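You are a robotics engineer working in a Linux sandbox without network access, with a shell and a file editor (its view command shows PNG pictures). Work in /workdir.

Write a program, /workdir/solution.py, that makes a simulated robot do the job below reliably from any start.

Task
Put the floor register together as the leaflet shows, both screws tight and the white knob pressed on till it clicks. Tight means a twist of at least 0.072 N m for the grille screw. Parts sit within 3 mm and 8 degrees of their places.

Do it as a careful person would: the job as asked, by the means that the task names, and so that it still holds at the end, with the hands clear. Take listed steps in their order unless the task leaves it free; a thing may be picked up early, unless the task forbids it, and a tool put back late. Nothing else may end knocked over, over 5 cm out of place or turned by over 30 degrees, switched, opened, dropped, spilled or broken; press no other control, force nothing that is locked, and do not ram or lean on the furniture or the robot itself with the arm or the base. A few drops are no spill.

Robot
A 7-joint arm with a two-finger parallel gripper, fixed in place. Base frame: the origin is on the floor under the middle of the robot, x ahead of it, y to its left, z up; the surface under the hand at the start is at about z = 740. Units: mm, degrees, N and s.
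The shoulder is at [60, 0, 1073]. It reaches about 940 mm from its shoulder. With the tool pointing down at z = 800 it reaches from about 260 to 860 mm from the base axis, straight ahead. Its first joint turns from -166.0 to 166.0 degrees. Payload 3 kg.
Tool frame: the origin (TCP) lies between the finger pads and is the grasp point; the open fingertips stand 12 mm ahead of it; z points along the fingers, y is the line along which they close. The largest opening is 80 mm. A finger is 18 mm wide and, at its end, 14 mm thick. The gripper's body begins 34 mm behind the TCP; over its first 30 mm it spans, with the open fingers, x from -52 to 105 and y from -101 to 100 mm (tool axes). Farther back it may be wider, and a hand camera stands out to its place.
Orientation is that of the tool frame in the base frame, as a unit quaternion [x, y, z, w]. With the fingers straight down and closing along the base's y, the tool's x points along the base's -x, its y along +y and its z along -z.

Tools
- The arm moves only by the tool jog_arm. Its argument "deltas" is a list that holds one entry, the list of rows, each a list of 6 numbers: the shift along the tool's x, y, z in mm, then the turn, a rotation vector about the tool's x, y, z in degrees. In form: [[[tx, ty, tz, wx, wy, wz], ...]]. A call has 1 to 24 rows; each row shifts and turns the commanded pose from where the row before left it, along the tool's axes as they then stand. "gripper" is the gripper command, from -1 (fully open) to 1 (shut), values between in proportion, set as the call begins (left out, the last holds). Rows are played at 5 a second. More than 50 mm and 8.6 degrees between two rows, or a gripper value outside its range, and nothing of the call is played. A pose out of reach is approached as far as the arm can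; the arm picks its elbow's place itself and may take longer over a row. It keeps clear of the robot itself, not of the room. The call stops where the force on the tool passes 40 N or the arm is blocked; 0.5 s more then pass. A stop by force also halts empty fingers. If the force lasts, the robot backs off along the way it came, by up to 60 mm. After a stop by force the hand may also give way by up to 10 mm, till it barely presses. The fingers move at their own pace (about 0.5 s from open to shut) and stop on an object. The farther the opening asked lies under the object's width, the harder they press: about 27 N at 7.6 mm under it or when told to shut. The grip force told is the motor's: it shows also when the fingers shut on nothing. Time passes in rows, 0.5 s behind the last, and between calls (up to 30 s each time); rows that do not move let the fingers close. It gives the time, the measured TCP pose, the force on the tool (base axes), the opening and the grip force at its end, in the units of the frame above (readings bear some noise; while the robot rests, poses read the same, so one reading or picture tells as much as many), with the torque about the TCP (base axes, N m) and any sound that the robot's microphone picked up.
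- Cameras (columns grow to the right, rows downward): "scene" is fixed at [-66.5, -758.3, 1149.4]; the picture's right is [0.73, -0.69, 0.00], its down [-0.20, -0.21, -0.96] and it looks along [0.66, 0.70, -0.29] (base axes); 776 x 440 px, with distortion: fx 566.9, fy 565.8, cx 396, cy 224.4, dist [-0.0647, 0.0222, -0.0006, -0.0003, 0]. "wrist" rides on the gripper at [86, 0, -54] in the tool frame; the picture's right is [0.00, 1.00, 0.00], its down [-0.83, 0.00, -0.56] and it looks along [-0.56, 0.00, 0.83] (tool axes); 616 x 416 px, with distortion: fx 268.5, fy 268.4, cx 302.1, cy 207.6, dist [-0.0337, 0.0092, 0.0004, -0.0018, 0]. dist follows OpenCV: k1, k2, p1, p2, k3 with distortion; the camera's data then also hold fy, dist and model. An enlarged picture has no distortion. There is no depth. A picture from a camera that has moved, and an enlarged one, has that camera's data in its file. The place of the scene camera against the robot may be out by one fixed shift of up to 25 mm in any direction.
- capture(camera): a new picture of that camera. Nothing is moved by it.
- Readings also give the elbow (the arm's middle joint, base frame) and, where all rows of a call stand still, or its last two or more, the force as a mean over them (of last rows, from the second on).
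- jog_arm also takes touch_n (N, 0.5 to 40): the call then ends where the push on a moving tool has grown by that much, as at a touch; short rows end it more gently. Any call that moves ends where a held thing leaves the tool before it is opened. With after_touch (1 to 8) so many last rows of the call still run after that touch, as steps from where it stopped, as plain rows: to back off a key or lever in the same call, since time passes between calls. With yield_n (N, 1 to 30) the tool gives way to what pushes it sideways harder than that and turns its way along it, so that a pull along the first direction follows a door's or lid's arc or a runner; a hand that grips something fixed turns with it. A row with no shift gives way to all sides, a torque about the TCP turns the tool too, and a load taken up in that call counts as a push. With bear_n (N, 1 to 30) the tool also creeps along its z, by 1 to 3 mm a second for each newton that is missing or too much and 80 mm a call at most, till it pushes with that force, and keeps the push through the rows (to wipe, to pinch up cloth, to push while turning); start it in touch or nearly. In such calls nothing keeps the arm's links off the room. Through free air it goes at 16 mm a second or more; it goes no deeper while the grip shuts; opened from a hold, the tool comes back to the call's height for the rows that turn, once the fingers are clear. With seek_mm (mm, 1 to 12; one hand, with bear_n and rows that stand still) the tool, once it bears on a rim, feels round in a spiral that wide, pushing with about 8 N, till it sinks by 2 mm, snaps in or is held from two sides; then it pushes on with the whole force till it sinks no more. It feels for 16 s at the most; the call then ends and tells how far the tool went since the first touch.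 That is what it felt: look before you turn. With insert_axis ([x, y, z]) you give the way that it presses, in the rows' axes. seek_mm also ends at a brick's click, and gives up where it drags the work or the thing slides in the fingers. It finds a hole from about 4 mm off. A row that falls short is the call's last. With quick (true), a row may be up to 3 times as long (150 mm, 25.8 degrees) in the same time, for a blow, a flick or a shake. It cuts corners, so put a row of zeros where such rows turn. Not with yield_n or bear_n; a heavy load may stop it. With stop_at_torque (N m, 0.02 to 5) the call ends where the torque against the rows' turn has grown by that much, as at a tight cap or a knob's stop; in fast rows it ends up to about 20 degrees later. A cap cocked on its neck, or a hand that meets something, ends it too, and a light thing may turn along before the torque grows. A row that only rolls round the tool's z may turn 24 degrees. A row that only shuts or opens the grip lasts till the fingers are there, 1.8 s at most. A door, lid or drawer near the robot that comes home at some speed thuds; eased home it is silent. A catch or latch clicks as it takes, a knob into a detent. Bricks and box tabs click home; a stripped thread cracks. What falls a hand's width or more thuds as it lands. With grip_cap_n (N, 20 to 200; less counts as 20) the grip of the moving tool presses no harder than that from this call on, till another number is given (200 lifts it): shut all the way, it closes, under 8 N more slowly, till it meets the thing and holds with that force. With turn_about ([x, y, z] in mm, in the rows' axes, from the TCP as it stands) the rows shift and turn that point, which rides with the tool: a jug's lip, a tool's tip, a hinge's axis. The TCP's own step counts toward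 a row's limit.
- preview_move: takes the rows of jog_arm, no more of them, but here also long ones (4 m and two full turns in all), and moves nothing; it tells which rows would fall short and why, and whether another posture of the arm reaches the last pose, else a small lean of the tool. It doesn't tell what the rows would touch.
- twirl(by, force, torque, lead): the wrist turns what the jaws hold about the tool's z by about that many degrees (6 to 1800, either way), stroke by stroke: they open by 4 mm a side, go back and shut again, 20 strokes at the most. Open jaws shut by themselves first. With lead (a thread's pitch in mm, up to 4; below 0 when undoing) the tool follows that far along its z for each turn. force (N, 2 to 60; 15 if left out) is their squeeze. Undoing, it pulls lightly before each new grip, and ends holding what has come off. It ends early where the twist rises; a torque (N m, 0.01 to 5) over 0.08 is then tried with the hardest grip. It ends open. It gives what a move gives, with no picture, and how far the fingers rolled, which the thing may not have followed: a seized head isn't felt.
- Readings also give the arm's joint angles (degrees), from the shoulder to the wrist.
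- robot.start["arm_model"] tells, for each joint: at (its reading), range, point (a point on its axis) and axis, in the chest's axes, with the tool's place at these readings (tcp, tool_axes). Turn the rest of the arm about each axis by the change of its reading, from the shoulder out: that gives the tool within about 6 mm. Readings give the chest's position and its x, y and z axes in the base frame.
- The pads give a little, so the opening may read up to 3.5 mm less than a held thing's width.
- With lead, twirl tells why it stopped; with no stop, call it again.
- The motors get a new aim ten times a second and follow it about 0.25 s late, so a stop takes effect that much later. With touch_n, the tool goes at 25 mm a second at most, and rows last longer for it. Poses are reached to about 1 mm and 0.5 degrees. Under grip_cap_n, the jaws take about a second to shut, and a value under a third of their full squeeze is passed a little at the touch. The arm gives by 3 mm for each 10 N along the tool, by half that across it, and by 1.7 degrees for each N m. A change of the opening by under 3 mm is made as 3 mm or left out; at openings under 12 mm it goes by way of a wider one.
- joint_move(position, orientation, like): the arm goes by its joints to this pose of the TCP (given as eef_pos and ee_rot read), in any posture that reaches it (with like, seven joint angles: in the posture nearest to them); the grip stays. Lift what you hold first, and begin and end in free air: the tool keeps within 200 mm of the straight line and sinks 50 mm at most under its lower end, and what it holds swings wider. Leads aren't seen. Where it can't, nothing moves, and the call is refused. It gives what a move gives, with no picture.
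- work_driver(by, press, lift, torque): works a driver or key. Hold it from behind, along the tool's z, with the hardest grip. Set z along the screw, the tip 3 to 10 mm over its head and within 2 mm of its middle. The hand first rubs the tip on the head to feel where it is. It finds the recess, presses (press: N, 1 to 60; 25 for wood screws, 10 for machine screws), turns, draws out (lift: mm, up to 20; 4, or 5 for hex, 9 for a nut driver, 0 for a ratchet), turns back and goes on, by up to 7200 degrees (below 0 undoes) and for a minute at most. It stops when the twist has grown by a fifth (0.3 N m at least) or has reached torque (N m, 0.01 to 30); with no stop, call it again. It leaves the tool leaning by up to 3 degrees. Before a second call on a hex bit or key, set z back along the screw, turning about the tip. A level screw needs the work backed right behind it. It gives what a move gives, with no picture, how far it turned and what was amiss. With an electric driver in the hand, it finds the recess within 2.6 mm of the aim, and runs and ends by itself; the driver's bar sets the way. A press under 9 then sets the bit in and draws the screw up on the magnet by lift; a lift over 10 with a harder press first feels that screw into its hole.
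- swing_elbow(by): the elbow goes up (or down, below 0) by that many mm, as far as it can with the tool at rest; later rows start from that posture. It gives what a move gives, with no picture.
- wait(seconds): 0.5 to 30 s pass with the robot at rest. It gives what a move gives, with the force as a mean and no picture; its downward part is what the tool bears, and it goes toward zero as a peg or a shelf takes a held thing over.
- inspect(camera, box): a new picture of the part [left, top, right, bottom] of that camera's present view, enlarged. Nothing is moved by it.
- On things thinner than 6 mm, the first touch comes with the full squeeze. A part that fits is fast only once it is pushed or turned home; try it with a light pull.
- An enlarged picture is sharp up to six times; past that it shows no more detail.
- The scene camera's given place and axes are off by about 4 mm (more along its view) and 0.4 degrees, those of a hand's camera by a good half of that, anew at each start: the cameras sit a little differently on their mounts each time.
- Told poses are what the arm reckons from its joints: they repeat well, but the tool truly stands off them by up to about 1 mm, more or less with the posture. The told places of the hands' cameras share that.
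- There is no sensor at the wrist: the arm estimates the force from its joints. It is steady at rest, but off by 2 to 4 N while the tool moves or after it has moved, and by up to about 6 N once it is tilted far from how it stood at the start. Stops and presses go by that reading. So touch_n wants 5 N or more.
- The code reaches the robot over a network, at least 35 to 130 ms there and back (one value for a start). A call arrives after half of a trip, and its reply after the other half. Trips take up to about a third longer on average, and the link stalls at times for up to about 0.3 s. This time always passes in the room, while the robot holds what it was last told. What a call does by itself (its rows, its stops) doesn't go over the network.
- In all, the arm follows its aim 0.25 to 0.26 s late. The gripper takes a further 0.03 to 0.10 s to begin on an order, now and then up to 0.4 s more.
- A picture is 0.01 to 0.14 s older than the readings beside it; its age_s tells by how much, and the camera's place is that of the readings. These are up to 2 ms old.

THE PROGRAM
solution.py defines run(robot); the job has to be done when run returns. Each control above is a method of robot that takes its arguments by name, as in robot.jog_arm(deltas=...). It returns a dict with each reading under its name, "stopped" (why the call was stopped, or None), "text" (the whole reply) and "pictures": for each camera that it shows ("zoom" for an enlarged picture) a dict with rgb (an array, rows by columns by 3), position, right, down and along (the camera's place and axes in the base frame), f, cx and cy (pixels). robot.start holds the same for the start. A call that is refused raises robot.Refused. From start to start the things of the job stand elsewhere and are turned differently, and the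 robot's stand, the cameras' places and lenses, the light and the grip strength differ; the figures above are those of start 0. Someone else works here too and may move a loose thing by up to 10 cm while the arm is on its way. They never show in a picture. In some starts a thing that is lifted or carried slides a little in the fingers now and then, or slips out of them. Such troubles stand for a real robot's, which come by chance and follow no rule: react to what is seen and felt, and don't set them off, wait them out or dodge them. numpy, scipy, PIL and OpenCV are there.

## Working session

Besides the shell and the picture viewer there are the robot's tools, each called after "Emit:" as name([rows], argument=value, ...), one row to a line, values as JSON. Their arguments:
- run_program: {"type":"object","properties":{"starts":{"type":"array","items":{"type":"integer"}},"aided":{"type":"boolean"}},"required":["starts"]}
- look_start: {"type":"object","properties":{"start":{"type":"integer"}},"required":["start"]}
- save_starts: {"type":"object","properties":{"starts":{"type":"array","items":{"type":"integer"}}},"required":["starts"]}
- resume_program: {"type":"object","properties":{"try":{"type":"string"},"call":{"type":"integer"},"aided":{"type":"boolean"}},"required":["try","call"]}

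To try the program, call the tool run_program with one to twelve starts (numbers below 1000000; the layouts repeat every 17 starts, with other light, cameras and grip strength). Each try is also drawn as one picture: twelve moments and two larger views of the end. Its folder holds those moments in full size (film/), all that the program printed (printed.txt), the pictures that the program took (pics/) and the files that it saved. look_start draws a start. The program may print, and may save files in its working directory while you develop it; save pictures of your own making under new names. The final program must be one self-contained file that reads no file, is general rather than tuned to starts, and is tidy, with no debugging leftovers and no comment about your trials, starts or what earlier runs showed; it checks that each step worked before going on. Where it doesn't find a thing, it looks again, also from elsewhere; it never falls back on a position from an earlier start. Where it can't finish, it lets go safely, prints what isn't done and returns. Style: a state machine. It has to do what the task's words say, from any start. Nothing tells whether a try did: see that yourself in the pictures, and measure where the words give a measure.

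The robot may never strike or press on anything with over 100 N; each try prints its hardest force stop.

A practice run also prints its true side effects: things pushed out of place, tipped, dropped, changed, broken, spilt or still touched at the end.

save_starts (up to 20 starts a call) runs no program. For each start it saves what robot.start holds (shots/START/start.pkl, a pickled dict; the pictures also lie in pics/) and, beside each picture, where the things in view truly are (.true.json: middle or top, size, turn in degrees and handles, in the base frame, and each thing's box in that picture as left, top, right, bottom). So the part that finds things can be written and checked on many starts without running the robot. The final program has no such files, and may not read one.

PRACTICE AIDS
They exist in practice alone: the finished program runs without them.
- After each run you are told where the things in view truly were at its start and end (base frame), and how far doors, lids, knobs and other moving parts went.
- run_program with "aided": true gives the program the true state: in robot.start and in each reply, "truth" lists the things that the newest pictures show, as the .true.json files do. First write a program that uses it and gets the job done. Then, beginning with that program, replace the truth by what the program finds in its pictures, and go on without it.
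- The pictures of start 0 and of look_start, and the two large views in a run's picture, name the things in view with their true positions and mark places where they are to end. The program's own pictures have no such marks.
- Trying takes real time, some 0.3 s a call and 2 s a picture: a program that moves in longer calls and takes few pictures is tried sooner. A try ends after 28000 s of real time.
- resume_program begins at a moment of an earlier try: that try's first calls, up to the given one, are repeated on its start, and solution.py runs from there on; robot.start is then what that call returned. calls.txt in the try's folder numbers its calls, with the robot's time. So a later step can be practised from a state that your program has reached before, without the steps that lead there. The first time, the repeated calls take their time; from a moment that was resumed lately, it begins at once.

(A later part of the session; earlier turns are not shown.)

```bash
cd /workdir; cat dev/p6_screws.py dev/p7_driver.py
```

```text
    # -- loose screws

    def find_screws(self, count):
        sought, bench = SOUGHT["screw"], self.bench
        for again in (False, True):
            for x, y in self.lookouts(again) if len(bench.all("screw")) < count else ():
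                tiles = [self.snap(bench.at(x, y + along), 230) for along in (-140, 70)]
                hiders = [solid for thing in bench.things for solid in thing.solids(3)[:2]
                          if thing.kind in ("frame", "leaflet", "driver", "louver", "screw", "head")]
                plan = Plan(tiles, nudged(bench.pose, [np.clip(x, -340, 330), -15, sought.level, 0, 0, 0]),
                            (220, 250), 1, hiders)
                for pose, _ in plan.search(sought.mark, sought.yaws, 5, sought.apart, 3, sought.least):
                    screw = self.locate_screw(apply(pose, [6.5, 0, sought.level]))
                    if screw is not None and all(
                            thing.distance(screw[None, :3, 3]) > 2 for thing in bench.all("screw")):
                        bench.add("screw", screw)
                    if len(bench.all("screw")) >= count:
                        return

    def screw_grip(self, point, yaw, tilt, aside):
        """The hand with its fingertips down on the surface under the point, beside it."""
        rot = hand_down(yaw, tilt)
        hand = make_pose(point - rot @ [aside, 0, 8.5], rot)
        return raised(hand, self.bench.level_under(point) - apply(hand, fingertips(0)[0])[:, 2].min())

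    def plan_shift(self, screw):
        """(cost, grip, opening, aside): any grip on a screw, best across its head."""
        axis, offers = screw.pose[:3, 0], []
        for yaw in np.r_[heading(axis) + np.arange(0, 360, 15), yaw_of(self.frame) + np.arange(0, 360, 90)]:
            along = abs(hand_down(yaw)[:, 1] @ axis)
            point = screw.place + 8 * min(1, 1.5 * along) * axis
            awkward = 8 * along if along < 0.3 else 3 if along > 0.97 else 6
            for tilt, aside in itertools.product((0, 12, -12, 24, -24), (0, 5, -5, 9, -9)):
                cost = (awkward + abs(tilt) / (2 if tilt * aside < 0 else 8) + abs(aside) / 3
                        + 8 * (hand_down(yaw, tilt)[:, 2] @ axis) ** 8 + self.chance.uniform(0, 1.5))
                offers.append((cost, self.screw_grip(point, yaw, tilt, aside), 18 + 12 * along, aside))
        return self.cheapest(offers, [screw], 1.5, spare=6)

    def shift_screw(self, screw, plan):
        """Lays a screw where it can be taken for its hole."""
        _, grip, width, aside = plan
        self.travel(raised(grip, 45), width)
        self.pinch(screw, grip, (2, 22), aside)
        if self.arm.width < 12:
            self.centre_hold()
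        self.arm.rise(20, step=5)
        self.put_down(self.screw_bed())

    def screw_bed(self):
        """A pose for the held screw, lying free on the table with room for the leaning hand."""
        hold, offers = self.held.pose, []
        tilt = min((0, -20, 15, -40), key=lambda t: abs((hand_down(0, t) @ hold[:3, 0])[2] + 0.15) + abs(t) / 150)
        points = np.r_[apply(hold, SCREW.corners), fingertips(0)[0]]
        for spot in self.free_spots():
            shade = max(0, 110 - min(thing.distance(spot[None]) for thing in self.bench.things
                                     if thing.kind in ("frame", "leaflet")))
            for yaw in heading(spot) + np.arange(-90, 181, 45):
                rot = hand_down(yaw, tilt)
                hand = make_pose(spot - rot @ hold[:3, 3], rot)
                hand = raised(hand, TABLE - apply(hand, points)[:, 2].min())
                cost = np.linalg.norm(spot - self.arm.pose[:3, 3]) / 60 + 6 * self.arm.strain(hand) + shade / 8
                if cost < 14 and self.bench.room(hand, 30, spare=12) > 10:
                    offers.append((cost, self.leaning_grip(hand @ hold, -30), 18, hand @ hold))
        plan = self.cheapest(offers, least_room=10, spare=12)
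        if plan is None:
            raise Trouble("no free place for the screw")
        return plan[3]

    def leaning_grip(self, screw_pose, tilt):
        """A grip on a lying screw's head that lets its shank stand out beyond the fingertips."""
        return self.screw_grip(screw_pose[:3, 3], yaw_of(screw_pose) + 180, tilt, tilt / 12)

    def clear_screws(self):
        """Moves aside any screw that would ride on the grille or be roofed over by it."""
        self.find_screws(len(self.empty_holes))
        grille, frame = self.need("grille")[0], self.bench.all("frame")[0]
        for screw in self.bench.all("screw"):
            riding = grille.distance(screw.place[None]) < 12 and screw.place[2] > TABLE + 9
            plan = (riding or frame.distance(screw.place[None]) < 45) and self.plan_shift(screw)
            if plan:
                return self.shift_screw(screw, plan)
        return self.take_grille

    # -- grille

    def plan_grille(self, grille):
        offers = []
        for end, roll in itertools.product((0, 180), (0, 3, -3, 6, -6, 9, -9, 13, -13)):
            hold = make_pose([0, 0, 16], hand_down(end, 0, roll))
            strain = min(self.arm.strain(self.grille_seat(way) @ hold) for way in (0, 180))
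            offers.append((abs(roll) / 2 + 6 * strain ** 2, grille.pose @ hold, 34, hold))
        return self.cheapest(offers, [grille])

    def take_grille(self):
        grille = self.need("grille")[0]
        side = heading(grille.place) + wrap(yaw_of(grille.pose) + 90 - heading(grille.place), 180)
        picture = self.view(apply(grille.pose, GRILLE.middle), 260, side, 85, span=195, width=60)
        self.refit(grille, GRILLE_RIM, [picture], (8, 8, 1.5, 0, 0, 8))
        plan = self.plan_grille(grille)
        if plan is None:
            raise self.lose(grille, "the grille does not lie handy")
        _, grasp, width, hold = plan
        self.travel(raised(grasp, 60), width)
        self.refit(grille, GRILLE, [self.camera.take()], (2, 2, 1, 0, 0, 0.5), 4, 0.4)
        self.take_hold(grille, grille.pose @ hold, (18, 25))
        self.centre_hold((0, 0, 9))
        self.arm.rise(30, step=3)
        return self.seat_grille

    def grille_seat(self, way):
        return nudged(self.frame, [0, 0, GRILLE_LEVEL, 0, 0, way])

    def seat_grille(self):
        arm = self.arm
        seat = min(map(self.grille_seat, (0, 180)), key=lambda seat: arm.strain(self.hand_for(seat)))
        self.travel(self.hand_for(raised(seat, 45)))
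        for x, y in ((0, 0), (0, 1), (0, -1), (1.5, 0), (-1.5, 0)):
            arm.go(self.hand_for(raised(seat, 28)), step=8)
            self.check_hold(GRILLE, self.camera.take(), (3, 0.7, 3, 4, 4, 1), 8, 0.28)
            arm.settle(self.hand_for(nudged(seat, [x, y, 10, 0, 0, 0])), (0.6, 0.5, 1.5))
            arm.feel(-14 * UP, 10)
            if (arm.pose @ self.held.pose)[2, 3] < seat[2, 3] + 1.8:
                break
        else:
            raise Trouble("the grille does not go down into the frame")
        self.let_go(34, 60)
        self.note_fitted("grille", self.grille_seat(0))

    def check_grille(self):
        grille, seat = self.bench.all("grille")[0], self.grille_seat(0)
        for elevation in (88, 70):
            picture = self.view(apply(seat, GRILLE.middle), 300, yaw_of(self.bench.pose) + 90, elevation, 195, 60)
            fit = fit_shape(GRILLE_RIM, [picture], seat, (3, 3, 1, 0, 0, 2), 5, slack=0.8)
            miss = offset(seat, fit.pose)
            if fit.score > 0.5 and np.abs(miss).max() < 3:
                self.grille = grille.pose = nudged(seat, miss * [1, 1, 0, 0, 0, 1])
                return self.take_screw
        self.done.remove("grille")
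        raise self.lose(grille, "the grille does not sit on the frame")

    # -- screws into their holes

    def hole(self, x, height=0.0):
        return apply(self.grille, [x, 0, PLATE - GRILLE_LEVEL + height])

    def proud(self, x):
        """How far the head in this hole has yet to go down."""
        return self.loose_heads[x][2] - self.hole(x, HEAD_HEIGHT)[2]

    def take_screw(self):
        arm, bench = self.arm, self.bench
        self.find_screws(1)
        if not bench.all("screw"):
            self.stray = Thing("screw", make_pose(self.hole(self.empty_holes[-1])))
            raise Trouble("no screw in sight")
        screw = bench.all("screw")[-1]
        pose = self.locate_screw(apply(screw.pose, [6.5, 0, 0]))
        if pose is None:
            raise self.lose(screw, "the screw is not where it was")
        screw.pose, plan = pose, None
        if pose[2, 3] < TABLE + 8 and abs(pose[2, 0] + 0.15) < 0.25:
            screw.pose = nudged(flat_pose(*pose[:2, 3], yaw_of(pose)), SCREW_LIE)
            plan = self.cheapest([(0.1 * (35 + tilt), self.leaning_grip(screw.pose, tilt), 18, tilt)
                                  for tilt in (-35, -28, -20)], [screw], 3, spare=6)
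        if plan is None or arm.strain(plan[1]) > 0.85:
            plan = self.plan_shift(screw)
            if plan is None:
                raise self.lose(screw, "a screw lies where the fingers cannot reach it")
            return self.shift_screw(screw, plan)
        _, grip, width, tilt = plan
        self.travel(raised(grip, 35), width=26)
        self.refit(screw, SCREW, [self.snap(screw.place, 26)], (4, 4, 0, 0, 0, 10), 4, 0.45)
        screw.pose = nudged(flat_pose(*screw.place[:2], yaw_of(screw.pose)), SCREW_LIE)
        arm.grip(width)
        self.pinch(screw, self.leaning_grip(screw.pose, tilt), (6, 10))
        self.centre_hold()
        arm.rise(20, step=5)
        return self.insert_screw

    def nearest(self, holes):
        return min(holes, key=lambda x: np.linalg.norm(self.hole(x) - self.arm.pose[:3, 3]))

    def find_hole(self, x, picture):
        fit = best_fit(fit_shape(HOLE, [picture], make_pose(self.hole(x + along)), (3, 3, 0, 0, 0, 0), 3)
                       for along in (0, 2.5, -2.5))
        if fit.score < 0.6:
            raise Trouble("the screw's hole is not in sight")
        return fit.pose[:3, 3]

    def swing_screw(self, x, outward):
        """Brushes the shank against the grille's end until the screw hangs plumb."""
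        arm, yaw = self.arm, heading(outward)
        rot = hand_down(yaw)
        start, low, end = (make_pose(self.hole(x, height) + away * outward - rot @ self.held.place, rot)
                           for away, height in ((36, 4.6), (20, 4.6), (HOLE_TO_END - 1.3, 14)))
        self.travel(shifted(start, 10 * outward + 22 * UP))
        arm.settle(start, (1, 1, 0.6), touch_n=12)
        arm.go(low, end, step=2, touch_n=18)
        self.swivelled(0)
        self.tip_is_at(self.find_hole(x, self.snap(self.hole(x), 18)) + HOLE_TO_END * outward, outward)
        arm.go(shifted(arm.aim, 2 * outward), shifted(arm.aim, 2 * outward + 14 * UP), step=4)

    def insert_screw(self):
        arm, x = self.arm, self.nearest(self.empty_holes)
        outward = np.sign(x) * self.grille[:3, 0]
        self.swing_screw(x, outward)
        yaw, mouth, spread = heading(outward), self.hole(x), (2.5, 0.7, 0.3, 0, 8, 2)
        for along, aside in ((0.5, 0), (0.5, 0), (1.3, 0), (0.5, 0.9), (0.5, -0.9), (-0.6, 0)):
            arm.go(self.upright(mouth + 9 * UP, yaw), step=5)
            picture = self.snap(mouth + 8 * UP, 26)
            self.check_hold(SCREW, picture, spread, 4, 0.72, TIPS["screw"])
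            mouth = self.find_hole(x, picture)
            arm.settle(self.upright(mouth + turn_z(yaw) @ [along, aside, 2.5], yaw), (0.4, 0.4, 1))
            touched = arm.feel(-17 * UP, 5, step=1)
            depth = mouth[2] - self.tip()[2]
            log("depth", depth, (self.tip() - mouth) @ turn_z(yaw))
            if 2.5 < depth < 9:
                arm.feel((depth - 12) * UP, 10, step=1)
                depth = mouth[2] - self.tip()[2]
                log("depth then", depth, (self.tip() - mouth) @ turn_z(yaw))
            if not touched:
                raise Trouble("the screw does not reach its thread")
            if depth > 9:
                break
            if depth < 2.5:
                self.tip_is_at(mouth, UP)
                spread = (0.3, 0.7, 2.5, 0, 8, 2)
        else:
            raise Trouble("the screw does not go into its hole")
        self.let_go(18, 30)
        return self.note_screw(x, mouth + (HEAD_HEIGHT + THREAD_LENGTH) * UP)

    def note_screw(self, x, top):
        """A screw stands in this hole, the top of its head there."""
        self.stray = None
        self.empty_holes.remove(x)
        self.loose_heads[x] = top
        return self.run_in_screw

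    def measure_head(self, place):
        """The top of the head of the screw that stands in the hole at this place, or None."""
        mouth = np.r_[place[:2], TABLE + PLATE]
        for aside in (0, 60):
            picture = self.view(mouth + 6 * UP, 130, heading(mouth) + aside, 45, span=26, width=30)
            fit = best_fit(fit_shape(CROWN, [picture], make_pose(mouth + height * UP, turn([0, 90, 0])),
                                     (3, 0.5, 0.5, 0, 0, 0), 3) for height in (2, 4.5, 7))
            if fit.score > 0.78:
                return fit.pose[:3, 3] + 2 * UP
        return None

    def twirl_screw(self, top, turns):
        """Twirls the head whose top is there, with the fingertips just clear of the grille."""
        arm = self.arm
        hand = make_pose([*top[:2], TABLE + PLATE + TIP_REACH], hand_down(heading(top) + 45))
        self.travel(raised(hand, 30), width=24)
        arm.settle(raised(hand, 14), (0.5, 0.5, 1))
        arm.feel(-17 * UP, 6)
        if arm.pose[2, 3] < hand[2, 3] + 2.5:
            arm.rise(2.5)
            left = 360 * turns
            while left > 150:
                before = arm.reply["time_s"]
                arm.do("twirl", by=min(left, 1800), force=15)
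                left -= arm.reply.get("fingers rolled", left)
                if arm.reply["time_s"] < before + 50 or arm.reply["stopped"]:
                    break
            arm.grip(24)
        arm.rise(30)
        arm.unwind()

    def run_in_screw(self):
        """Turns the screw in with the fingers until its head is about down."""
        x = max(self.loose_heads, key=self.proud)
        for _ in range(3):
            if self.proud(x) > 2.4:
                self.twirl_screw(self.loose_heads[x], (self.proud(x) - 1.2) / THREAD_PITCH)
                top = self.measure_head(self.loose_heads[x])
                if top is None:
                    self.empty_holes.append(x)
                    self.stray = Thing("screw", make_pose(self.loose_heads.pop(x)))
                    raise Trouble("the screw is not seen in its hole")
                self.loose_heads[x] = top
        self.bench.add("head", make_pose(self.hole(x)))

    # -- tightening

    def plan_driver(self, driver):
        """(cost, grasp, opening): a grip on the handle with the hand leaning toward the tip."""
        grasps = [(tilt, make_pose(apply(driver.pose, [4, 0, 0]), hand_down(yaw_of(driver.pose) + 180, tilt)))
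                  for tilt in (-40, -32, -24, -12)]
        return self.cheapest([(0.3 * (40 + tilt) + (50 - width) / 6, grasp, width) for tilt, grasp in grasps
                              for width in (50, 42) if self.arm.strain(grasp) < 0.9], [driver])

    def take_driver(self):
        driver = self.need("driver")[0]
        picture = self.view(apply(driver.pose, DRIVER.middle), 230, span=125, width=50)
        self.refit(driver, DRIVER_CAPS, [picture])
        if self.driver_home is None:
            self.driver_home = driver.pose
        plan = self.plan_driver(driver)
        if plan is None:
            raise self.lose(driver, "the driver does not lie handy")
        _, grasp, width = plan
        self.travel(raised(grasp, 60), width)
        self.take_hold(driver, grasp, (28, 36))
        self.centre_hold()
        self.arm.rise(30, step=5)
        return self.align_driver

    def driver_tip(self):
        return apply(self.held.pose, [TIPS["driver"], 0, 0])

    def over(self, point, yaw):
        """The upright hand with the driver's tip at the point."""
        return make_pose(point - hand_down(yaw) @ self.driver_tip(), hand_down(yaw))

    def touch_table(self, hand):
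        self.travel(raised(hand, 25))
        if not self.arm.feel(-40 * UP, 5):
            raise Trouble("the driver does not meet the table")

    def align_driver(self):
        """Props the tip on the table and turns the hand until the driver lines up with it."""
        arm = self.arm
        offers = []
        for spot in self.free_spots():
            edge = max(0, box_gaps(TABLE_TOP, apply(inverse(self.bench.pose), spot)) + 240)
            for aside in (45, 60, 90, 120, -60, -90):
                yaw = heading(spot) + aside
                cost = (np.linalg.norm(spot - arm.pose[:3, 3]) / 150 + abs(aside - 70) / 90 + edge / 40
                        + 6 * arm.strain(self.over(spot, yaw)) + self.chance.uniform(0, 0.5))
                offers.append((cost, self.propped(spot, yaw, 20, 20 + self.slant()), 34, spot, yaw))
        plan = self.cheapest(offers, least_room=20)
        if plan is None:
            raise Trouble("no free place to prop the driver")
        spot, yaw = plan[3:]
        for _ in range(4):
            slant = self.slant()
            if abs(slant) > MOST_SLANT:
                lean = math.copysign(20, slant)
                self.touch_table(self.propped(spot, yaw, lean, lean + slant))
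                arm.go(make_pose(arm.aim[:3, 3], hand_down(yaw, lean * 0.93)), turn_step=3)
                self.swivelled(0)
                arm.rise(25, step=5)
            self.touch_table(self.over(spot, yaw))
            self.tip_is_at(spot, UP)
            arm.rise(45)
            self.measure_bit()
            if abs(self.slant()) <= MOST_SLANT:
                return self.tighten_screw
        raise Trouble("the driver does not line up with the fingers")

    def measure_bit(self):
        """Finds the driver's tip against the table; the handle stays between the pads."""
        hand, length = self.arm.pose, self.driver_tip()[2]
        picture = self.snap(apply(hand, [0, 0, length]), 52)
        fit = best_fit(fit_shape(BIT, [picture], hand @ make_pose([x, 0, length], turn([0, -90, 0])),
                                 (0, 1.5, 1, 0, 0, 0), 1.5, slack=0.3) for x in np.arange(-27, 28, 1.5))
        if fit.score < 0.5:
            raise Trouble("the driver's tip is not in sight")
        tip = apply(inverse(hand), fit.pose[:3, 3])
        self.held.pose = make_pose(tip - TIPS["driver"] * unit(tip), turn([0, -90, 0]) @ turn_onto(
            [1, 0, 0], turn([0, 90, 0]) @ tip))
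        log("bit", tip, self.driver_tip(), self.slant())

    def tighten_screw(self):
        arm, x = self.arm, self.nearest(self.loose_heads)
        top = self.loose_heads[x]
        plan = self.cheapest([(abs(aside - 70) / 30, self.over(top, heading(top) + aside), 34,
                               heading(top) + aside) for aside in range(-30, 151, 20)], least_room=10)
        if plan is None:
            raise Trouble("no room for the driver at the screw")
        yaw = plan[3]
        self.travel(self.over(top + 28 * UP, yaw))
        fit = fit_shape(HEAD, [self.snap(top, 22)], make_pose(top - 2 * UP, turn([0, 90, 0])),
                        (0, 3, 3, 0, 0, 0), 4, DRIVER.placed(arm.pose @ self.held.pose))
        if self.drive(x, fit.pose[:3, 3] + 2 * UP if fit.score > 0.6 else top, yaw):
            del self.loose_heads[x]
        return self.align_driver if self.loose_heads else self.return_driver

    def drive(self, x, top, yaw):
        """Works the driver on the head whose top is there; tells whether the screw is tight."""
        arm = self.arm
        arm.settle(self.over(top + 11 * UP, yaw), (0.6, 0.5, 1.5), touch_n=10)
        arm.feel(-16 * UP, 5)
        log("touch over top", self.tip() - top)
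        tight = False
        if abs(self.tip()[2] - top[2] + 1.5) < 3.5:
            arm.settle(self.over(top + 6 * UP, yaw), (0.6, 0.5, 1.5))
            arm.do("work_driver", by=1800, press=10, lift=4, torque=TIGHT)
            log("tip height", self.tip() - self.hole(x))
            seated = self.hole(x, HEAD_HEIGHT)[2]
            tight = "twist" in str(arm.reply["stopped"]) and self.tip()[2] < seated + 1
            sunk = arm.reply.get("turned", 0) / 360 * THREAD_PITCH
            self.loose_heads[x][2] = max(top[2] - sunk, seated)
        arm.rise(25, step=5)
        arm.unwind()
        return tight

    def lay_driver(self):
        """Props the tip where it lay, and swings the handle down onto the table."""
        arm = self.arm
        tip, yaw = apply(self.home, [TIPS["driver"], 0, 0]), yaw_of(self.home) + 180
        tip[2] = TABLE
        slant = self.slant()
        self.touch_table(self.propped(tip, yaw, -40 - slant, -40))
        arm.go(*[self.propped(tip, yaw, lean, -40)
                 for lean in np.linspace(-40 - slant, -80, 12)], touch_n=25)
        self.swivelled(40)
        arm.feel(-20 * UP, 12)
        self.let_go(44, 60)

    def return_driver(self):
        self.lay_driver()
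        picture = self.view(apply(self.home, DRIVER.middle), 230, span=125, width=50)
        fit = fit_shape(DRIVER_CAPS, [picture], self.home, FLAT, 10)
        if fit.score > 0.55 and self.at_home(fit.pose):
            self.bench.add("driver", fit.pose)
            self.stray = None

    def at_home(self, driver_pose):
        home = driver_pose if self.driver_home is None else self.driver_home
        return (np.linalg.norm(apply(driver_pose, DRIVER.middle) - apply(home, DRIVER.middle)) < 25
                and angle_between(driver_pose[:3, 0], home[:3, 0]) < 15)

    # -- knob

    def plan_knob(self, knob):
        return self.cheapest([(abs(aside - 20) / 60, make_pose(knob.place + 16 * UP, hand_down(
            heading(knob.place) + aside)), 36) for aside in range(-90, 181, 15)], [knob])

    def take_knob(self):
        knob = self.need("knob")[0]
        plan = self.plan_knob(knob)
        if plan is None:
            raise self.lose(knob, "the knob does not stand handy")
        self.travel(raised(plan[1], 65), width=36)
        self.refit(knob, KNOB, [self.close_up(KNOB, knob.pose, 14)], (8, 8, 0, 0, 0, 0), least=0.45)
        self.take_hold(knob, make_pose(knob.place + 16 * UP, plan[1][:3, :3]), (16, 22))
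        self.held.pose = make_pose(self.held.pose[:3, 3] * [1, 0, 1], np.diag([-1.0, 1.0, -1.0]))
        self.arm.rise(25)
        return self.set_knob_on

    def set_knob_on(self):
        arm, stem, spread = self.arm, self.bar_seat(0), (0.7, 0.5, 2.5, 0, 1, 0)
        yaw = min((yaw_of(stem) + aside for aside in (0, 180)),
                  key=lambda yaw: arm.strain(make_pose(stem[:3, 3], hand_down(yaw))))
        self.travel(self.hand_for(flat_pose(*stem[:2, 3], yaw, TABLE + 100)))
        for miss in (0, 0, 1.5, -1.5, 3, -3):
            arm.go(self.hand_for(flat_pose(*stem[:2, 3], yaw, TABLE + 92)), step=6)
            picture = self.snap(apply(stem, [0, 0, 68]), 36)
            self.check_hold(KNOB_FOOT, picture, spread, 4, 0.55)
            fit = fit_shape(STEM, [picture], self.bar_seat(0), (1.5, 1, 0, 0, 0, 0), 4)
            if fit.score > 0.4:
                stem = fit.pose
            place = apply(stem, [miss, 0, STEM_TOP - BAR_LEVEL])
            arm.settle(self.hand_for(flat_pose(*place[:2], yaw, place[2] + 5)), (0.5, 0.5, 1))
            arm.feel(-15 * UP, 8, step=1)
            log("knob", self.tip() - place)
            if self.tip()[2] < place[2] - 4:
                break
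            self.tip_is_at(place, UP)
            spread = (2.5, 0.5, 0.3, 0, 1, 0)
        else:
            raise Trouble("the knob does not go onto the stem")
        self.let_go(36, 30)
        return self.press_knob

    def press_knob(self):
        """Presses the knob home with the shut fingertips, harder each time, until it clicks."""
        arm, place = self.arm, self.stray.place
        home = make_pose([*place[:2], TABLE + KNOB_LEVEL + KNOB_HEIGHT + TIP_REACH],
                         hand_down(heading(place) + wrap(yaw_of(self.frame) - heading(place) - 45, 180) + 45))
        self.travel(raised(home, 30), width=0)
        for force, step in ((28, 1.2), (38, 1.2), (40, 3)):
            arm.settle(raised(home, 11), (0.7, 0.7, 1.5), touch_n=12)
            arm.feel(-28 * UP, force, step)
            arm.go(raised(home, 14), step=5)
            if any("snap" in sound for sound in arm.sounds):
                self.note_fitted("knob", flat_pose(*place[:2], 0, TABLE + KNOB_LEVEL))
                return
        raise Trouble("the knob does not click")

    def finish(self):
        """Takes the hand well clear of the register."""
        self.face(self.in_frame(0, PLATE)[:3, 3], 300, yaw_of(self.bench.pose) + 90, 60, 60)
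        self.done.add("job")
```

```bash
cd /workdir; cp -r dev dev_bak5; cat dev/debug.py dev/t.py dev/ed.py dev/build.py
```

```text
# ======== dev only
import io, os, pickle, base64, time, sys, traceback
np.set_printoptions(precision=2, suppress=True, linewidth=200)
DBG = dict(n=0, calls=0, t=0, truth={}, pics=0)
INJECT = {}
INJ = dict(held=None, left=None, rng=np.random.default_rng(int(time.time() * 1000) % 1000003))
def inject(f, kw):
    job = DBG.get('job'); held = job and job.held
    if not held or not INJECT: return None
    if held is not INJ['held']:
        p, most, far = INJECT.get(held.kind, (0, 0, 0))
        INJ.update(held=held, left=INJ['rng'].uniform(15, far) if most > 0 and INJ['rng'].random() < p else None)
    if INJ['left'] is None or 'touch_n' in kw or 'gripper' in kw: return None
    rows = kw['deltas'][0]; run = np.cumsum(np.linalg.norm(np.array(rows)[:, :3], axis=1))
    if run[-1] < INJ['left']: INJ['left'] -= run[-1]; return None
    f(deltas=[rows[:int(np.argmax(run >= INJ['left'])) + 1]]); INJ['left'] = None
    p, most, far = INJECT[held.kind]; INJECT[held.kind] = (p, most - 1, far)
    f(deltas=[[[0] * 6] * 3], gripper=1 - (job.arm.width + 14) / 40); r = f(deltas=[[[0] * 6] * 3], gripper=1.0); DBG['calls'] += 2
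    return dict(r, stopped='the held thing left the tool (injected)')
class Spy:
    def __init__(s, r): s.r = r; s.start = r.start; s.Refused = r.Refused
    def __getattr__(s, name):
        f = getattr(s.r, name)
        def call(**kw):
            r = (inject(f, kw) if name == 'jog_arm' else None) or f(**kw); DBG['calls'] += 1; DBG['t'] = r.get('time_s', DBG['t'])
            if name in ('capture', 'inspect'): DBG['pics'] += 1
            if r.get('truth'): DBG['truth'] = r['truth']
            if r.get('stopped') or r.get('heard') or name in ('twirl', 'work_driver'):
                log('   ', name, {k: v for k, v in kw.items() if k != 'deltas'}, '->', r.get('stopped'), r.get('heard') or '', np.array(r['eef_pos']), 'F', np.array(r['ft_force']), 'w', r['grip_width'], r['text'].split('time_s')[0][:400] + ' ... ' + ' | '.join(l for l in r['text'].split('\n')[1:] if l.split(':')[0] not in ('eef_pos', 'ee_rot', 'ft_force', 'grip_width', 'elbow', 'chest position', 'chest axes')) if name != 'jog_arm' else '')
            return r
        return call
LOG = open('log.txt', 'w')
def log(*a):
    print(f"[{DBG['calls']} {DBG['t']:.0f}s]", *a, file=LOG, flush=True)
_print = print
def print(*a, **k):
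    if 'file' in k: return _print(*a, **k)
    _print(*a); log('PRINT', *a)
_fit = fit_shape
PENDING = {}
def report_fit(who, f, shape, pictures, guess, hiders):
    name = next((k for k, v in globals().items() if v is shape), '?')
    DBG['n'] += 1
    log(f"  fit#{DBG['n']} {name} {who} d", offset(guess, f.pose), f'score {f.score:.2f} n {f.count} at', f.pose[:3, 3], f'{yaw_of(f.pose):.1f}')
    if who not in ('find', 'find_leaflet', '<listcomp>'):
        ims = []
        for p in pictures:
            im = np.clip(np.exp(p.logs) - 6, 0, 255); im = (255 * (im / 255) ** 0.7).astype(np.uint8)[:, :, ::-1].copy()
            for tone, pts, px, n in shape.outline(p, f.pose, list(hiders)):
                for q in px: im[int(round(q[1])), int(round(q[0]))] = (0, 255, 0)
            ims.append(cv2.resize(im[::-1, ::-1], (616, 416)) if abs(im.shape[0] - 416) > 3 else np.pad(im[::-1, ::-1], ((0, 4), (0, 4), (0, 0)))[:416, :616])
        cv2.imwrite(f"fit{DBG['n']:03d}_{name}.jpg", np.hstack(ims), [1, 92])
def fit_shape(shape, pictures, guess, spread, reach, hiders=(), slack=0.4):
    f = _fit(shape, pictures, guess, spread, reach, hiders, slack); who = sys._getframe(1).f_code.co_name
    if who in QUIET: PENDING[id(f)] = (f, shape, pictures, guess, hiders)
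    else: report_fit(who, f, shape, pictures, guess, hiders)
    return f
_best = best_fit
def best_fit(fits):
    fits = list(fits); f = _best(fits)
    who = sys._getframe(1).f_code.co_name; hit = [v for v in PENDING.values() if v[0].pose is f.pose]
    if who == 'locate_knob' and PENDING: hit = [(f._replace(pose=nudged(f.pose, [0, 0, -9, 0, 0, 0])), KNOB_BODY, [v[2][0] for v in list(PENDING.values())[:3]], f.pose, ())]
    if hit: report_fit(who + str([round(float(g), 2) for g in sorted([g.score for g in fits], reverse=True)[:5]]), *hit[0])
    PENDING.clear(); return f
QUIET = ('<genexpr>', 'fit_at', 'locate_knob')
_settle = Arm.settle
def settle(s, goal, *a, **k):
    c = DBG['calls']; _settle(s, goal, *a, **k); log('   settle', DBG['calls'] - c, 'miss', offset(s.pose, goal), 'aim', offset(s.pose, s.aim)[:3], 'j', np.array(s.reply['joint angles']).round())
Arm.settle = settle
_feel = Arm.feel
def feel(s, shift, *a, **k):
    r = _feel(s, shift, *a, **k); log('   feel', np.array(shift), r, 'h', round(s.height, 2), 'aim', offset(s.pose, s.aim)[:3], 'F', s.reply['ft_force']); return r
Arm.feel = feel
_grip = Arm.grip
def grip(s, w):
    r = _grip(s, w); log('   grip', w, '->', r, s.reply['finger_force']); return r
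Arm.grip = grip
_check = Hands.check_hold
def check_hold(s, *a, **k):
    _check(s, *a, **k); log('   held', s.held.kind, s.held.pose[:3, 3], 'x', s.held.pose[:3, 0] * 57.3, 'y', s.held.pose[:3, 1] * 57.3)
Hands.check_hold = check_hold
_loc = Job.locate_screw
def locate_screw(s, place):
    r = _loc(s, place); log('   locate', apply(inverse(s.bench.pose), place), '->', None if r is None else (apply(inverse(s.bench.pose), r[:3, 3]), r[:3, 0])); return r
Job.locate_screw = locate_screw
_search = Hands.search
def search(s, kind, place):
    r = _search(s, kind, place); B = inverse(s.bench.pose)
    log('SEARCH', kind, apply(B, place), '->', None if r is None else (apply(B, r[:3, 3]), 'x', (B @ r)[:3, 0], 'z', (B @ r)[:3, 2]),
        [(apply(B, t.get('centre', t.get('top'))), t.get('yaw')) for t in DBG['truth'] if kind in t['name'] and np.linalg.norm((np.array(t.get('centre', t.get('top'))) - (place if r is None else r[:3, 3]))[:2]) < 120]); return r
Hands.search = search
_survey = Hands.survey
def survey(s):
    _survey(s); log('SURVEY', [(t.kind, *apply(inverse(s.bench.pose), t.place)[:2].round().astype(int).tolist(), round(wrap(yaw_of(t.pose) - yaw_of(s.bench.pose)))) for t in s.bench.things[2:]])
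Hands.survey = survey
class Keep(pickle.Pickler):
    def persistent_id(s, o): return (id(o), o.kind, o.pose.tolist()) if isinstance(o, Thing) else None
class Unkeep(pickle.Unpickler):
    def persistent_load(s, p): return vars(s).setdefault('things', {}).setdefault(p[0], Thing(p[1], np.array(p[2])))
def snapshot(job, name):
    cam = {k: v for k, v in vars(job.camera).items() if k not in ('robot', 'arm')}
    cam['shot'] = {k: (v if k != 'rgb' else v.shape) for k, v in cam['shot'].items()}
    st = {k: v for k, v in vars(job).items() if k not in ('robot', 'arm', 'camera', 'bench')}
    bench = job.bench and (job.bench.pose, job.bench.things)
    with open(f"state{DBG['calls']}.pkl", 'wb') as f:
        Keep(f).dump(dict(step=name, cam=cam, st=st, bench=bench, aim=job.arm.aim, shoulder=job.arm.shoulder, calls=DBG['calls'], new=1))
def wrap_step(name):
    f = getattr(Job, name)
    def step(job):
        log('STEP', name); DBG['step'] = name; DBG['job'] = job; snapshot(job, name)
        try: return f(job)
        except Trouble as e: log('TROUBLE', name, e); raise
    step.__name__ = name; setattr(Job, name, step)
for _n in STEP_NAMES:
    if hasattr(Job, _n): wrap_step(_n)
_run = run
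def restore(robot, S):
    job = Job.__new__(Job); job.robot = robot
    job.arm = Arm.__new__(Arm); job.arm.robot = robot; job.arm.sounds = []; job.arm.caution = 1.0; job.arm.take(robot.start); job.arm.aim = S['aim']; job.arm.shoulder = S['shoulder']; job.arm.wrist_range = (-209, 119)
    job.camera = Camera.__new__(Camera); vars(job.camera).update(S['cam'], robot=robot, arm=job.arm); job.camera.shot['rgb'] = np.zeros(job.camera.shot['rgb'], np.uint8)
    vars(job).update(FRESH); vars(job).update(S['st'])
    job.bench = Bench(S['bench'][0]); job.bench.things = S['bench'][1]
    DBG['calls'] = S['calls']
    return job
def run(robot):
    robot = Spy(robot); t0 = time.time()
    try:
        if RESUME:
            S = Unkeep(io.BytesIO(base64.b64decode(RESUME))).load(); job = restore(robot, S)
            if 'experiment' in globals(): experiment(job)
            else: job.work(getattr(job, S['step'])); print('undone', job.undone())
        else: _run(robot)
    except Exception:
        log(traceback.format_exc()); _print(traceback.format_exc()[-900:])
    _print(f"calls {DBG['calls']} pics {DBG['pics']} sim {DBG['t']:.0f}s real {time.time() - t0:.0f}s cpu {time.process_time():.0f}s")
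_take = Camera.take
TAKES = []
def take(s, *a, **k):
    p = _take(s, *a, **k)
    TAKES.append(dict(call=DBG['calls'], pose=p.pose, tint=p.tint, hiders=p.hiders, hand=s.arm.pose, width=s.arm.width, mount=s.mount, who=sys._getframe(1).f_code.co_name, step=DBG.get('step')))
    pickle.dump(TAKES, open('takes.pkl', 'wb')); return p
Camera.take = take
"""offline harness"""
import pickle,glob,json,os,sys,time
import numpy as np
np.set_printoptions(precision=2,suppress=True,linewidth=170)
open('/workdir/tmp/all.py','w').write(''.join(open(_f).read() for _f in sorted(glob.glob('/workdir/dev/p[0-9]_*.py')))); exec(compile(open('/workdir/tmp/all.py').read(),'/workdir/tmp/all.py','exec'))
def told_cam(c): return make_pose(c['position'],Rotation.from_matrix(np.stack([c['right'],c['down'],c['along']],1)).as_matrix())
def data(s):
    d=pickle.load(open(f'/workdir/runs/019_start{s}/data.pkl','rb'))
    for l in d['log']:
        l['shot']=dict(l['cam'],rgb=cv2.imdecode(l['jpg'],1)); l['hand']=make_pose(l['eef'],Rotation.from_quat(l['rot']).as_matrix())
    return d
def loadshot(f):
    c=json.load(open(f.replace('.png','.json'))); c['rgb']=cv2.imread(f)[:,:,::-1].copy(); return c
def draw(pic,rgb,shape,pose,im=None,col=(0,255,0),sc=1,hiders=()):
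    if im is None: im=cv2.resize(rgb[:,:,::-1],None,fx=sc,fy=sc,interpolation=cv2.INTER_CUBIC)
    for tone,pts,px,n in shape.outline(pic,pose,list(hiders)):
        for p in (px+.5)*sc-.5: im[int(round(p[1])),int(round(p[0]))]=col
    return im
def sheet(ims,cols,f='/workdir/tmp/a.png',sc=1,flip=True):
    h=max(i.shape[0] for i in ims);w=max(i.shape[1] for i in ims)
    M=np.zeros(((len(ims)+cols-1)//cols*h,cols*w,3),np.uint8)
    for k,i in enumerate(ims): M[k//cols*h:k//cols*h+i.shape[0],k%cols*w:k%cols*w+i.shape[1]]=i[::-1,::-1] if flip else i
    cv2.imwrite(f,M if sc==1 else cv2.resize(M,None,fx=sc,fy=sc,interpolation=cv2.INTER_AREA))
def fp(p): return np.r_[p[:3,3],yaw_of(p)]
def calibrate(shot,mount,width):
    tips=Shape(*[('dark',apply(inverse(mount),t)) for t in fingertips(width)],sharp=lambda p:(lambda q:(abs(q[:,1])<width/2+8)&(q[:,2]>-6))(apply(mount,p)))
    p=Picture(shot,np.eye(4)); f=fit_shape(tips,[p],np.eye(4),(3,3,4,0,0,.3),3,slack=.25)
    return mount@inverse(f.pose),f,p,tips
def prep(s):
    d=data(s); L=d['log']; M0=inverse(L[0]['hand'])@told_cam(L[0]['cam'])
    l=[l for l in L if l['tag']=='tile'][0]; M,f,_,_=calibrate(l['shot'],M0,l['width'])
    F=[t for t in d['truth'] if t['name']=='register frame'][0]; F0=flat_pose(*F['centre'][:2],F['yaw'])
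    for l in L: l['pic']=Picture(l['shot'],l['hand']@M,hiders=[apply(l['hand'],c) for c in finger_solids(l['width'])])
    p=L[1]['pic']; g=apply(F0,np.stack(np.meshgrid(np.arange(-450,450,10.),np.arange(-250,100,10.),[0]),-1).reshape(-1,3)); px=p.project(g); px=px[p.shows(px)]
    tint=[float(np.median(sample(h,px))) for h in p.hues()]
    for l in L: l['pic'].tint=tint
    d['F']=F0; d['M']=M; d['tag']=lambda t:[l for l in L if l['tag']==t]; d['T']=lambda n:[t for t in d['truth'] if t['name']==n]
    return d
NOM=make_pose([86,0,-54],np.array([[0,1,0],[-.8273,0,-.5618],[-.5618,0,.8273]]).T)
class Unkeep(pickle.Unpickler):
    def persistent_load(s, p): return vars(s).setdefault('things', {}).setdefault(p[0], Thing(p[1], np.array(p[2])))
def state(f):
    S=Unkeep(open(f,'rb')).load()
    if S['bench'] is None: return None
    job=Job.__new__(Job); vars(job).update(fitted={},heads={},stray=None,chance=np.random.default_rng(0)); vars(job).update(S['st']); job.bench=Bench(S['bench'][0])
    if S.get('new'): job.bench.things=S['bench'][1]
    else:
        vars(job).pop('empty_slots',None); job.bench.things=[Thing(*t) for t in S['bench'][1]]; job.held=S['held'] and Thing(*S['held'])
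    job.arm=Arm.__new__(Arm); job.arm.aim=job.arm.pose=S['aim']; job.arm.shoulder=S['shoulder']; job.arm.width=30; job.arm.caution=1.0
    job.camera=Camera.__new__(Camera); vars(job.camera).update(S['cam']); return job
def pic(job,f,w):
    c=loadshot(f); hand=told_cam(c)@inverse(NOM); return Picture(c,hand@job.camera.mount,job.camera.tint,[apply(hand,q) for q in finger_solids(w)])
def show(job): print([(t.kind,*apply(inverse(job.bench.pose),t.place)[:2].round().astype(int).tolist(),round(wrap(yaw_of(t.pose)-yaw_of(job.bench.pose)))) for t in job.bench.things[2:]])
_fit=fit_shape
def verbose():
    global fit_shape
    def fit_shape(shape,pictures,guess,*a,**k):
        f=_fit(shape,pictures,guess,*a,**k); print('  fit',next((k for k,v in globals().items() if v is shape),'?'),offset(guess,f.pose),round(f.score,2),f.count,fp(f.pose)); return f
def takes(run):
    run=glob.glob(f'/workdir/runs/{run:03d}_*')[0] if isinstance(run,int) else run
    T=pickle.load(open(run+'/takes.pkl','rb')); out=[]
    files=[f for f in sorted(glob.glob(run+'/pics/*.png'),key=lambda f:int(os.path.basename(f).split('_')[0])) if 'scene' not in f and not os.path.basename(f).startswith('000')]
    for t,f in zip(T,files[-len(T):]):
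        c=loadshot(f); p=Picture(c,t['pose'],t['tint'],t['hiders']); p.rgb=c['rgb']; p.file=f
        for k in ('call','hand','width','mount','who','step'): setattr(p,k,t[k])
        out.append(p)
    return out
def truth(start):
    seen={}
    for f in glob.glob(f'/workdir/shots/{start%17}/pics/*.true.json'):
        j=json.load(open(f)); j=j if isinstance(j,list) else j.get('things',j)
        for t in j: seen[(t['name'],tuple(np.round(t.get('centre',t.get('top')))))]=t
    return list(seen.values())
def tone_im(p,name): return np.dstack([np.clip(p.tone(name)*160+60,0,255).astype(np.uint8)]*3)
def measure(make,x0,cases,spread=FLAT,reach=3,rounds=4,slack=.4,prior=2.0,hiders=()):
    """cases: (pictures, pose). Alternates pose fits and a joint linear step on the dimensions."""
    x=np.array(x0,float); poses=[c[1] for c in cases]; free=np.flatnonzero(spread); n=len(x)
    for r in range(rounds):
        shape=make(*x); H=np.eye(n)/prior**2; g=(np.array(x0)-x)/prior**2; scores=[]
        for i,(pics,_) in enumerate(cases):
            f=_fit(shape,pics,poses[i],spread,reach,hiders,slack); poses[i]=pose=f.pose; scores.append(round(f.score,2)); J=[];R=[];W=[]
            for p in pics:
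                sc=p.pixels_per_mm(apply(pose,shape.middle)); placed=shape.placed(pose)
                idx=[k for k,(t,_) in enumerate(shape.solids) if t]
                for tone,pts,px,nm in shape.outline(p,pose,list(hiders)):
                    k=min(idx,key=lambda k:np.abs(depth_in(p.hull(placed[k])[0],p.flatten(apply(pose,pts)))).mean())
                    gaps,falls=find_edges(p.tone(tone),px,nm,max(2,1.5*sc),1.5); fl=p.flatten(apply(pose,pts)); d0=depth_in(p.hull(placed[k])[0],fl)
                    cols=[(depth_in(p.hull(make(*(x+.05*np.eye(n)[j])).placed(pose)[k])[0],fl)-d0)*p.focal[0]/.05/sc for j in range(n)]
                    cols+=[((p.project(apply(nudged(pose,.01*np.eye(6)[j]),pts))-px)*nm).sum(1)*100/sc for j in free]
                    J.append(np.stack(cols,1)); R.append(gaps/sc); W.append(np.clip(falls/.3-.2,0,1)/(1+(gaps/sc/.8)**2)**2)
            J,R,W=map(np.concatenate,(J,R,W)); A=(J.T*W)@J; b=J.T@(W*R); D=np.linalg.inv(A[n:,n:]+np.diag(np.array(spread,float)[free]**-2))
            H+=A[:n,:n]-A[:n,n:]@D@A[n:,:n]; g+=b[:n]-A[:n,n:]@D@b[n:]
        x+=np.linalg.solve(H,g); print(r,x,scores)
    return x,poses
def collected():
    out=[]
    for d in sorted(glob.glob('/workdir/runs/04[23]_start*')):
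        s=int(d.split('start')[1])
        if s==124: continue
        job=state(sorted(glob.glob(d+'/state*.pkl'),key=lambda f:int(f.split('state')[1][:-4]))[-1]) if len(glob.glob(d+'/state*.pkl'))>1 else None
        out.append((s,d))
    return out
def lastjob(d): return state(sorted(glob.glob(d+'/state*.pkl'),key=lambda f:int(f.split('state')[1][:-4]))[-1])
ALL={}
def things(s):
    if not ALL:
        for k in range(17): ALL[k]=truth(k)
        for f in glob.glob('/workdir/runs/04[23]_start*/truth.pkl'): ALL[int(f.split('start')[1].split('/')[0])%17]+=pickle.load(open(f,'rb'))
        for k in range(17):
            try: ALL[k]+=pickle.load(open(f'/workdir/runs/019_start{k}/data.pkl','rb'))['truth']
            except Exception: pass
            u=[]
            for t in ALL[k]:
                if 'centre' in t and not any(v['name']==t['name'] and np.linalg.norm(np.subtract(v['centre'],t['centre']))<15 for v in u): u.append(t)
            ALL[k]=u
    return ALL[s%17]
def before(d,call):
    n=max(k for k in (int(os.path.basename(f)[5:-4]) for f in glob.glob(d+'/state*.pkl')) if k<call)
    return n,state(f'{d}/state{n}.pkl')
def rundirs(*rs): return [d for r in rs for d in sorted(glob.glob(f'/workdir/runs/{r:03d}_start*'))]
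import glob
def rep(old,new,count=1):
    hits=[f for f in sorted(glob.glob('/workdir/dev/p[0-9]_*.py'))+['/workdir/dev/debug.py'] if old in open(f).read()]
    assert len(hits)==1,(len(hits),old[:80])
    s=open(hits[0]).read(); assert count==0 or s.count(old)==count,(s.count(old),old[:80])
    open(hits[0],'w').write(s.replace(old,new))
def between(start,end,new):
    hits=[f for f in sorted(glob.glob('/workdir/dev/p[0-9]_*.py')) if start in open(f).read()]
    assert len(hits)==1,(len(hits),start)
    s=open(hits[0]).read(); i=s.index(start); j=s.index(end,i+1) if end else len(s)
    open(hits[0],'w').write(s[:i]+new+s[j:])
"""build.py final | dev [statefile [experiment.py]]"""
import glob,sys,base64
src=''.join(open(f).read() for f in sorted(glob.glob('/workdir/dev/p[0-9]_*.py')))
if sys.argv[1]=='dev':
    res=base64.b64encode(open(sys.argv[2],'rb').read()).decode() if len(sys.argv)>2 and sys.argv[2]!='-' else ''
    src+='\nSTEP_NAMES="find_frame look_round take_louver seat_louver check_louvers take_bar seat_bar check_bar clear_screws take_grille seat_grille check_grille take_screw insert_screw run_in_screw take_driver align_driver tighten_screw return_driver take_knob set_knob_on press_knob finish find_stray take_stray lay_stray".split()\nRESUME=%r\nFRESH=dict(driver_home=None,loose_heads={},slot=None)\n'%res+open('/workdir/dev/debug.py').read()
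    if len(sys.argv)>3: src+='\n'+open(sys.argv[3]).read()
open('/workdir/solution.py','w').write(src); compile(src,'s','exec'); print(len(src.split('\n')),'lines')
```

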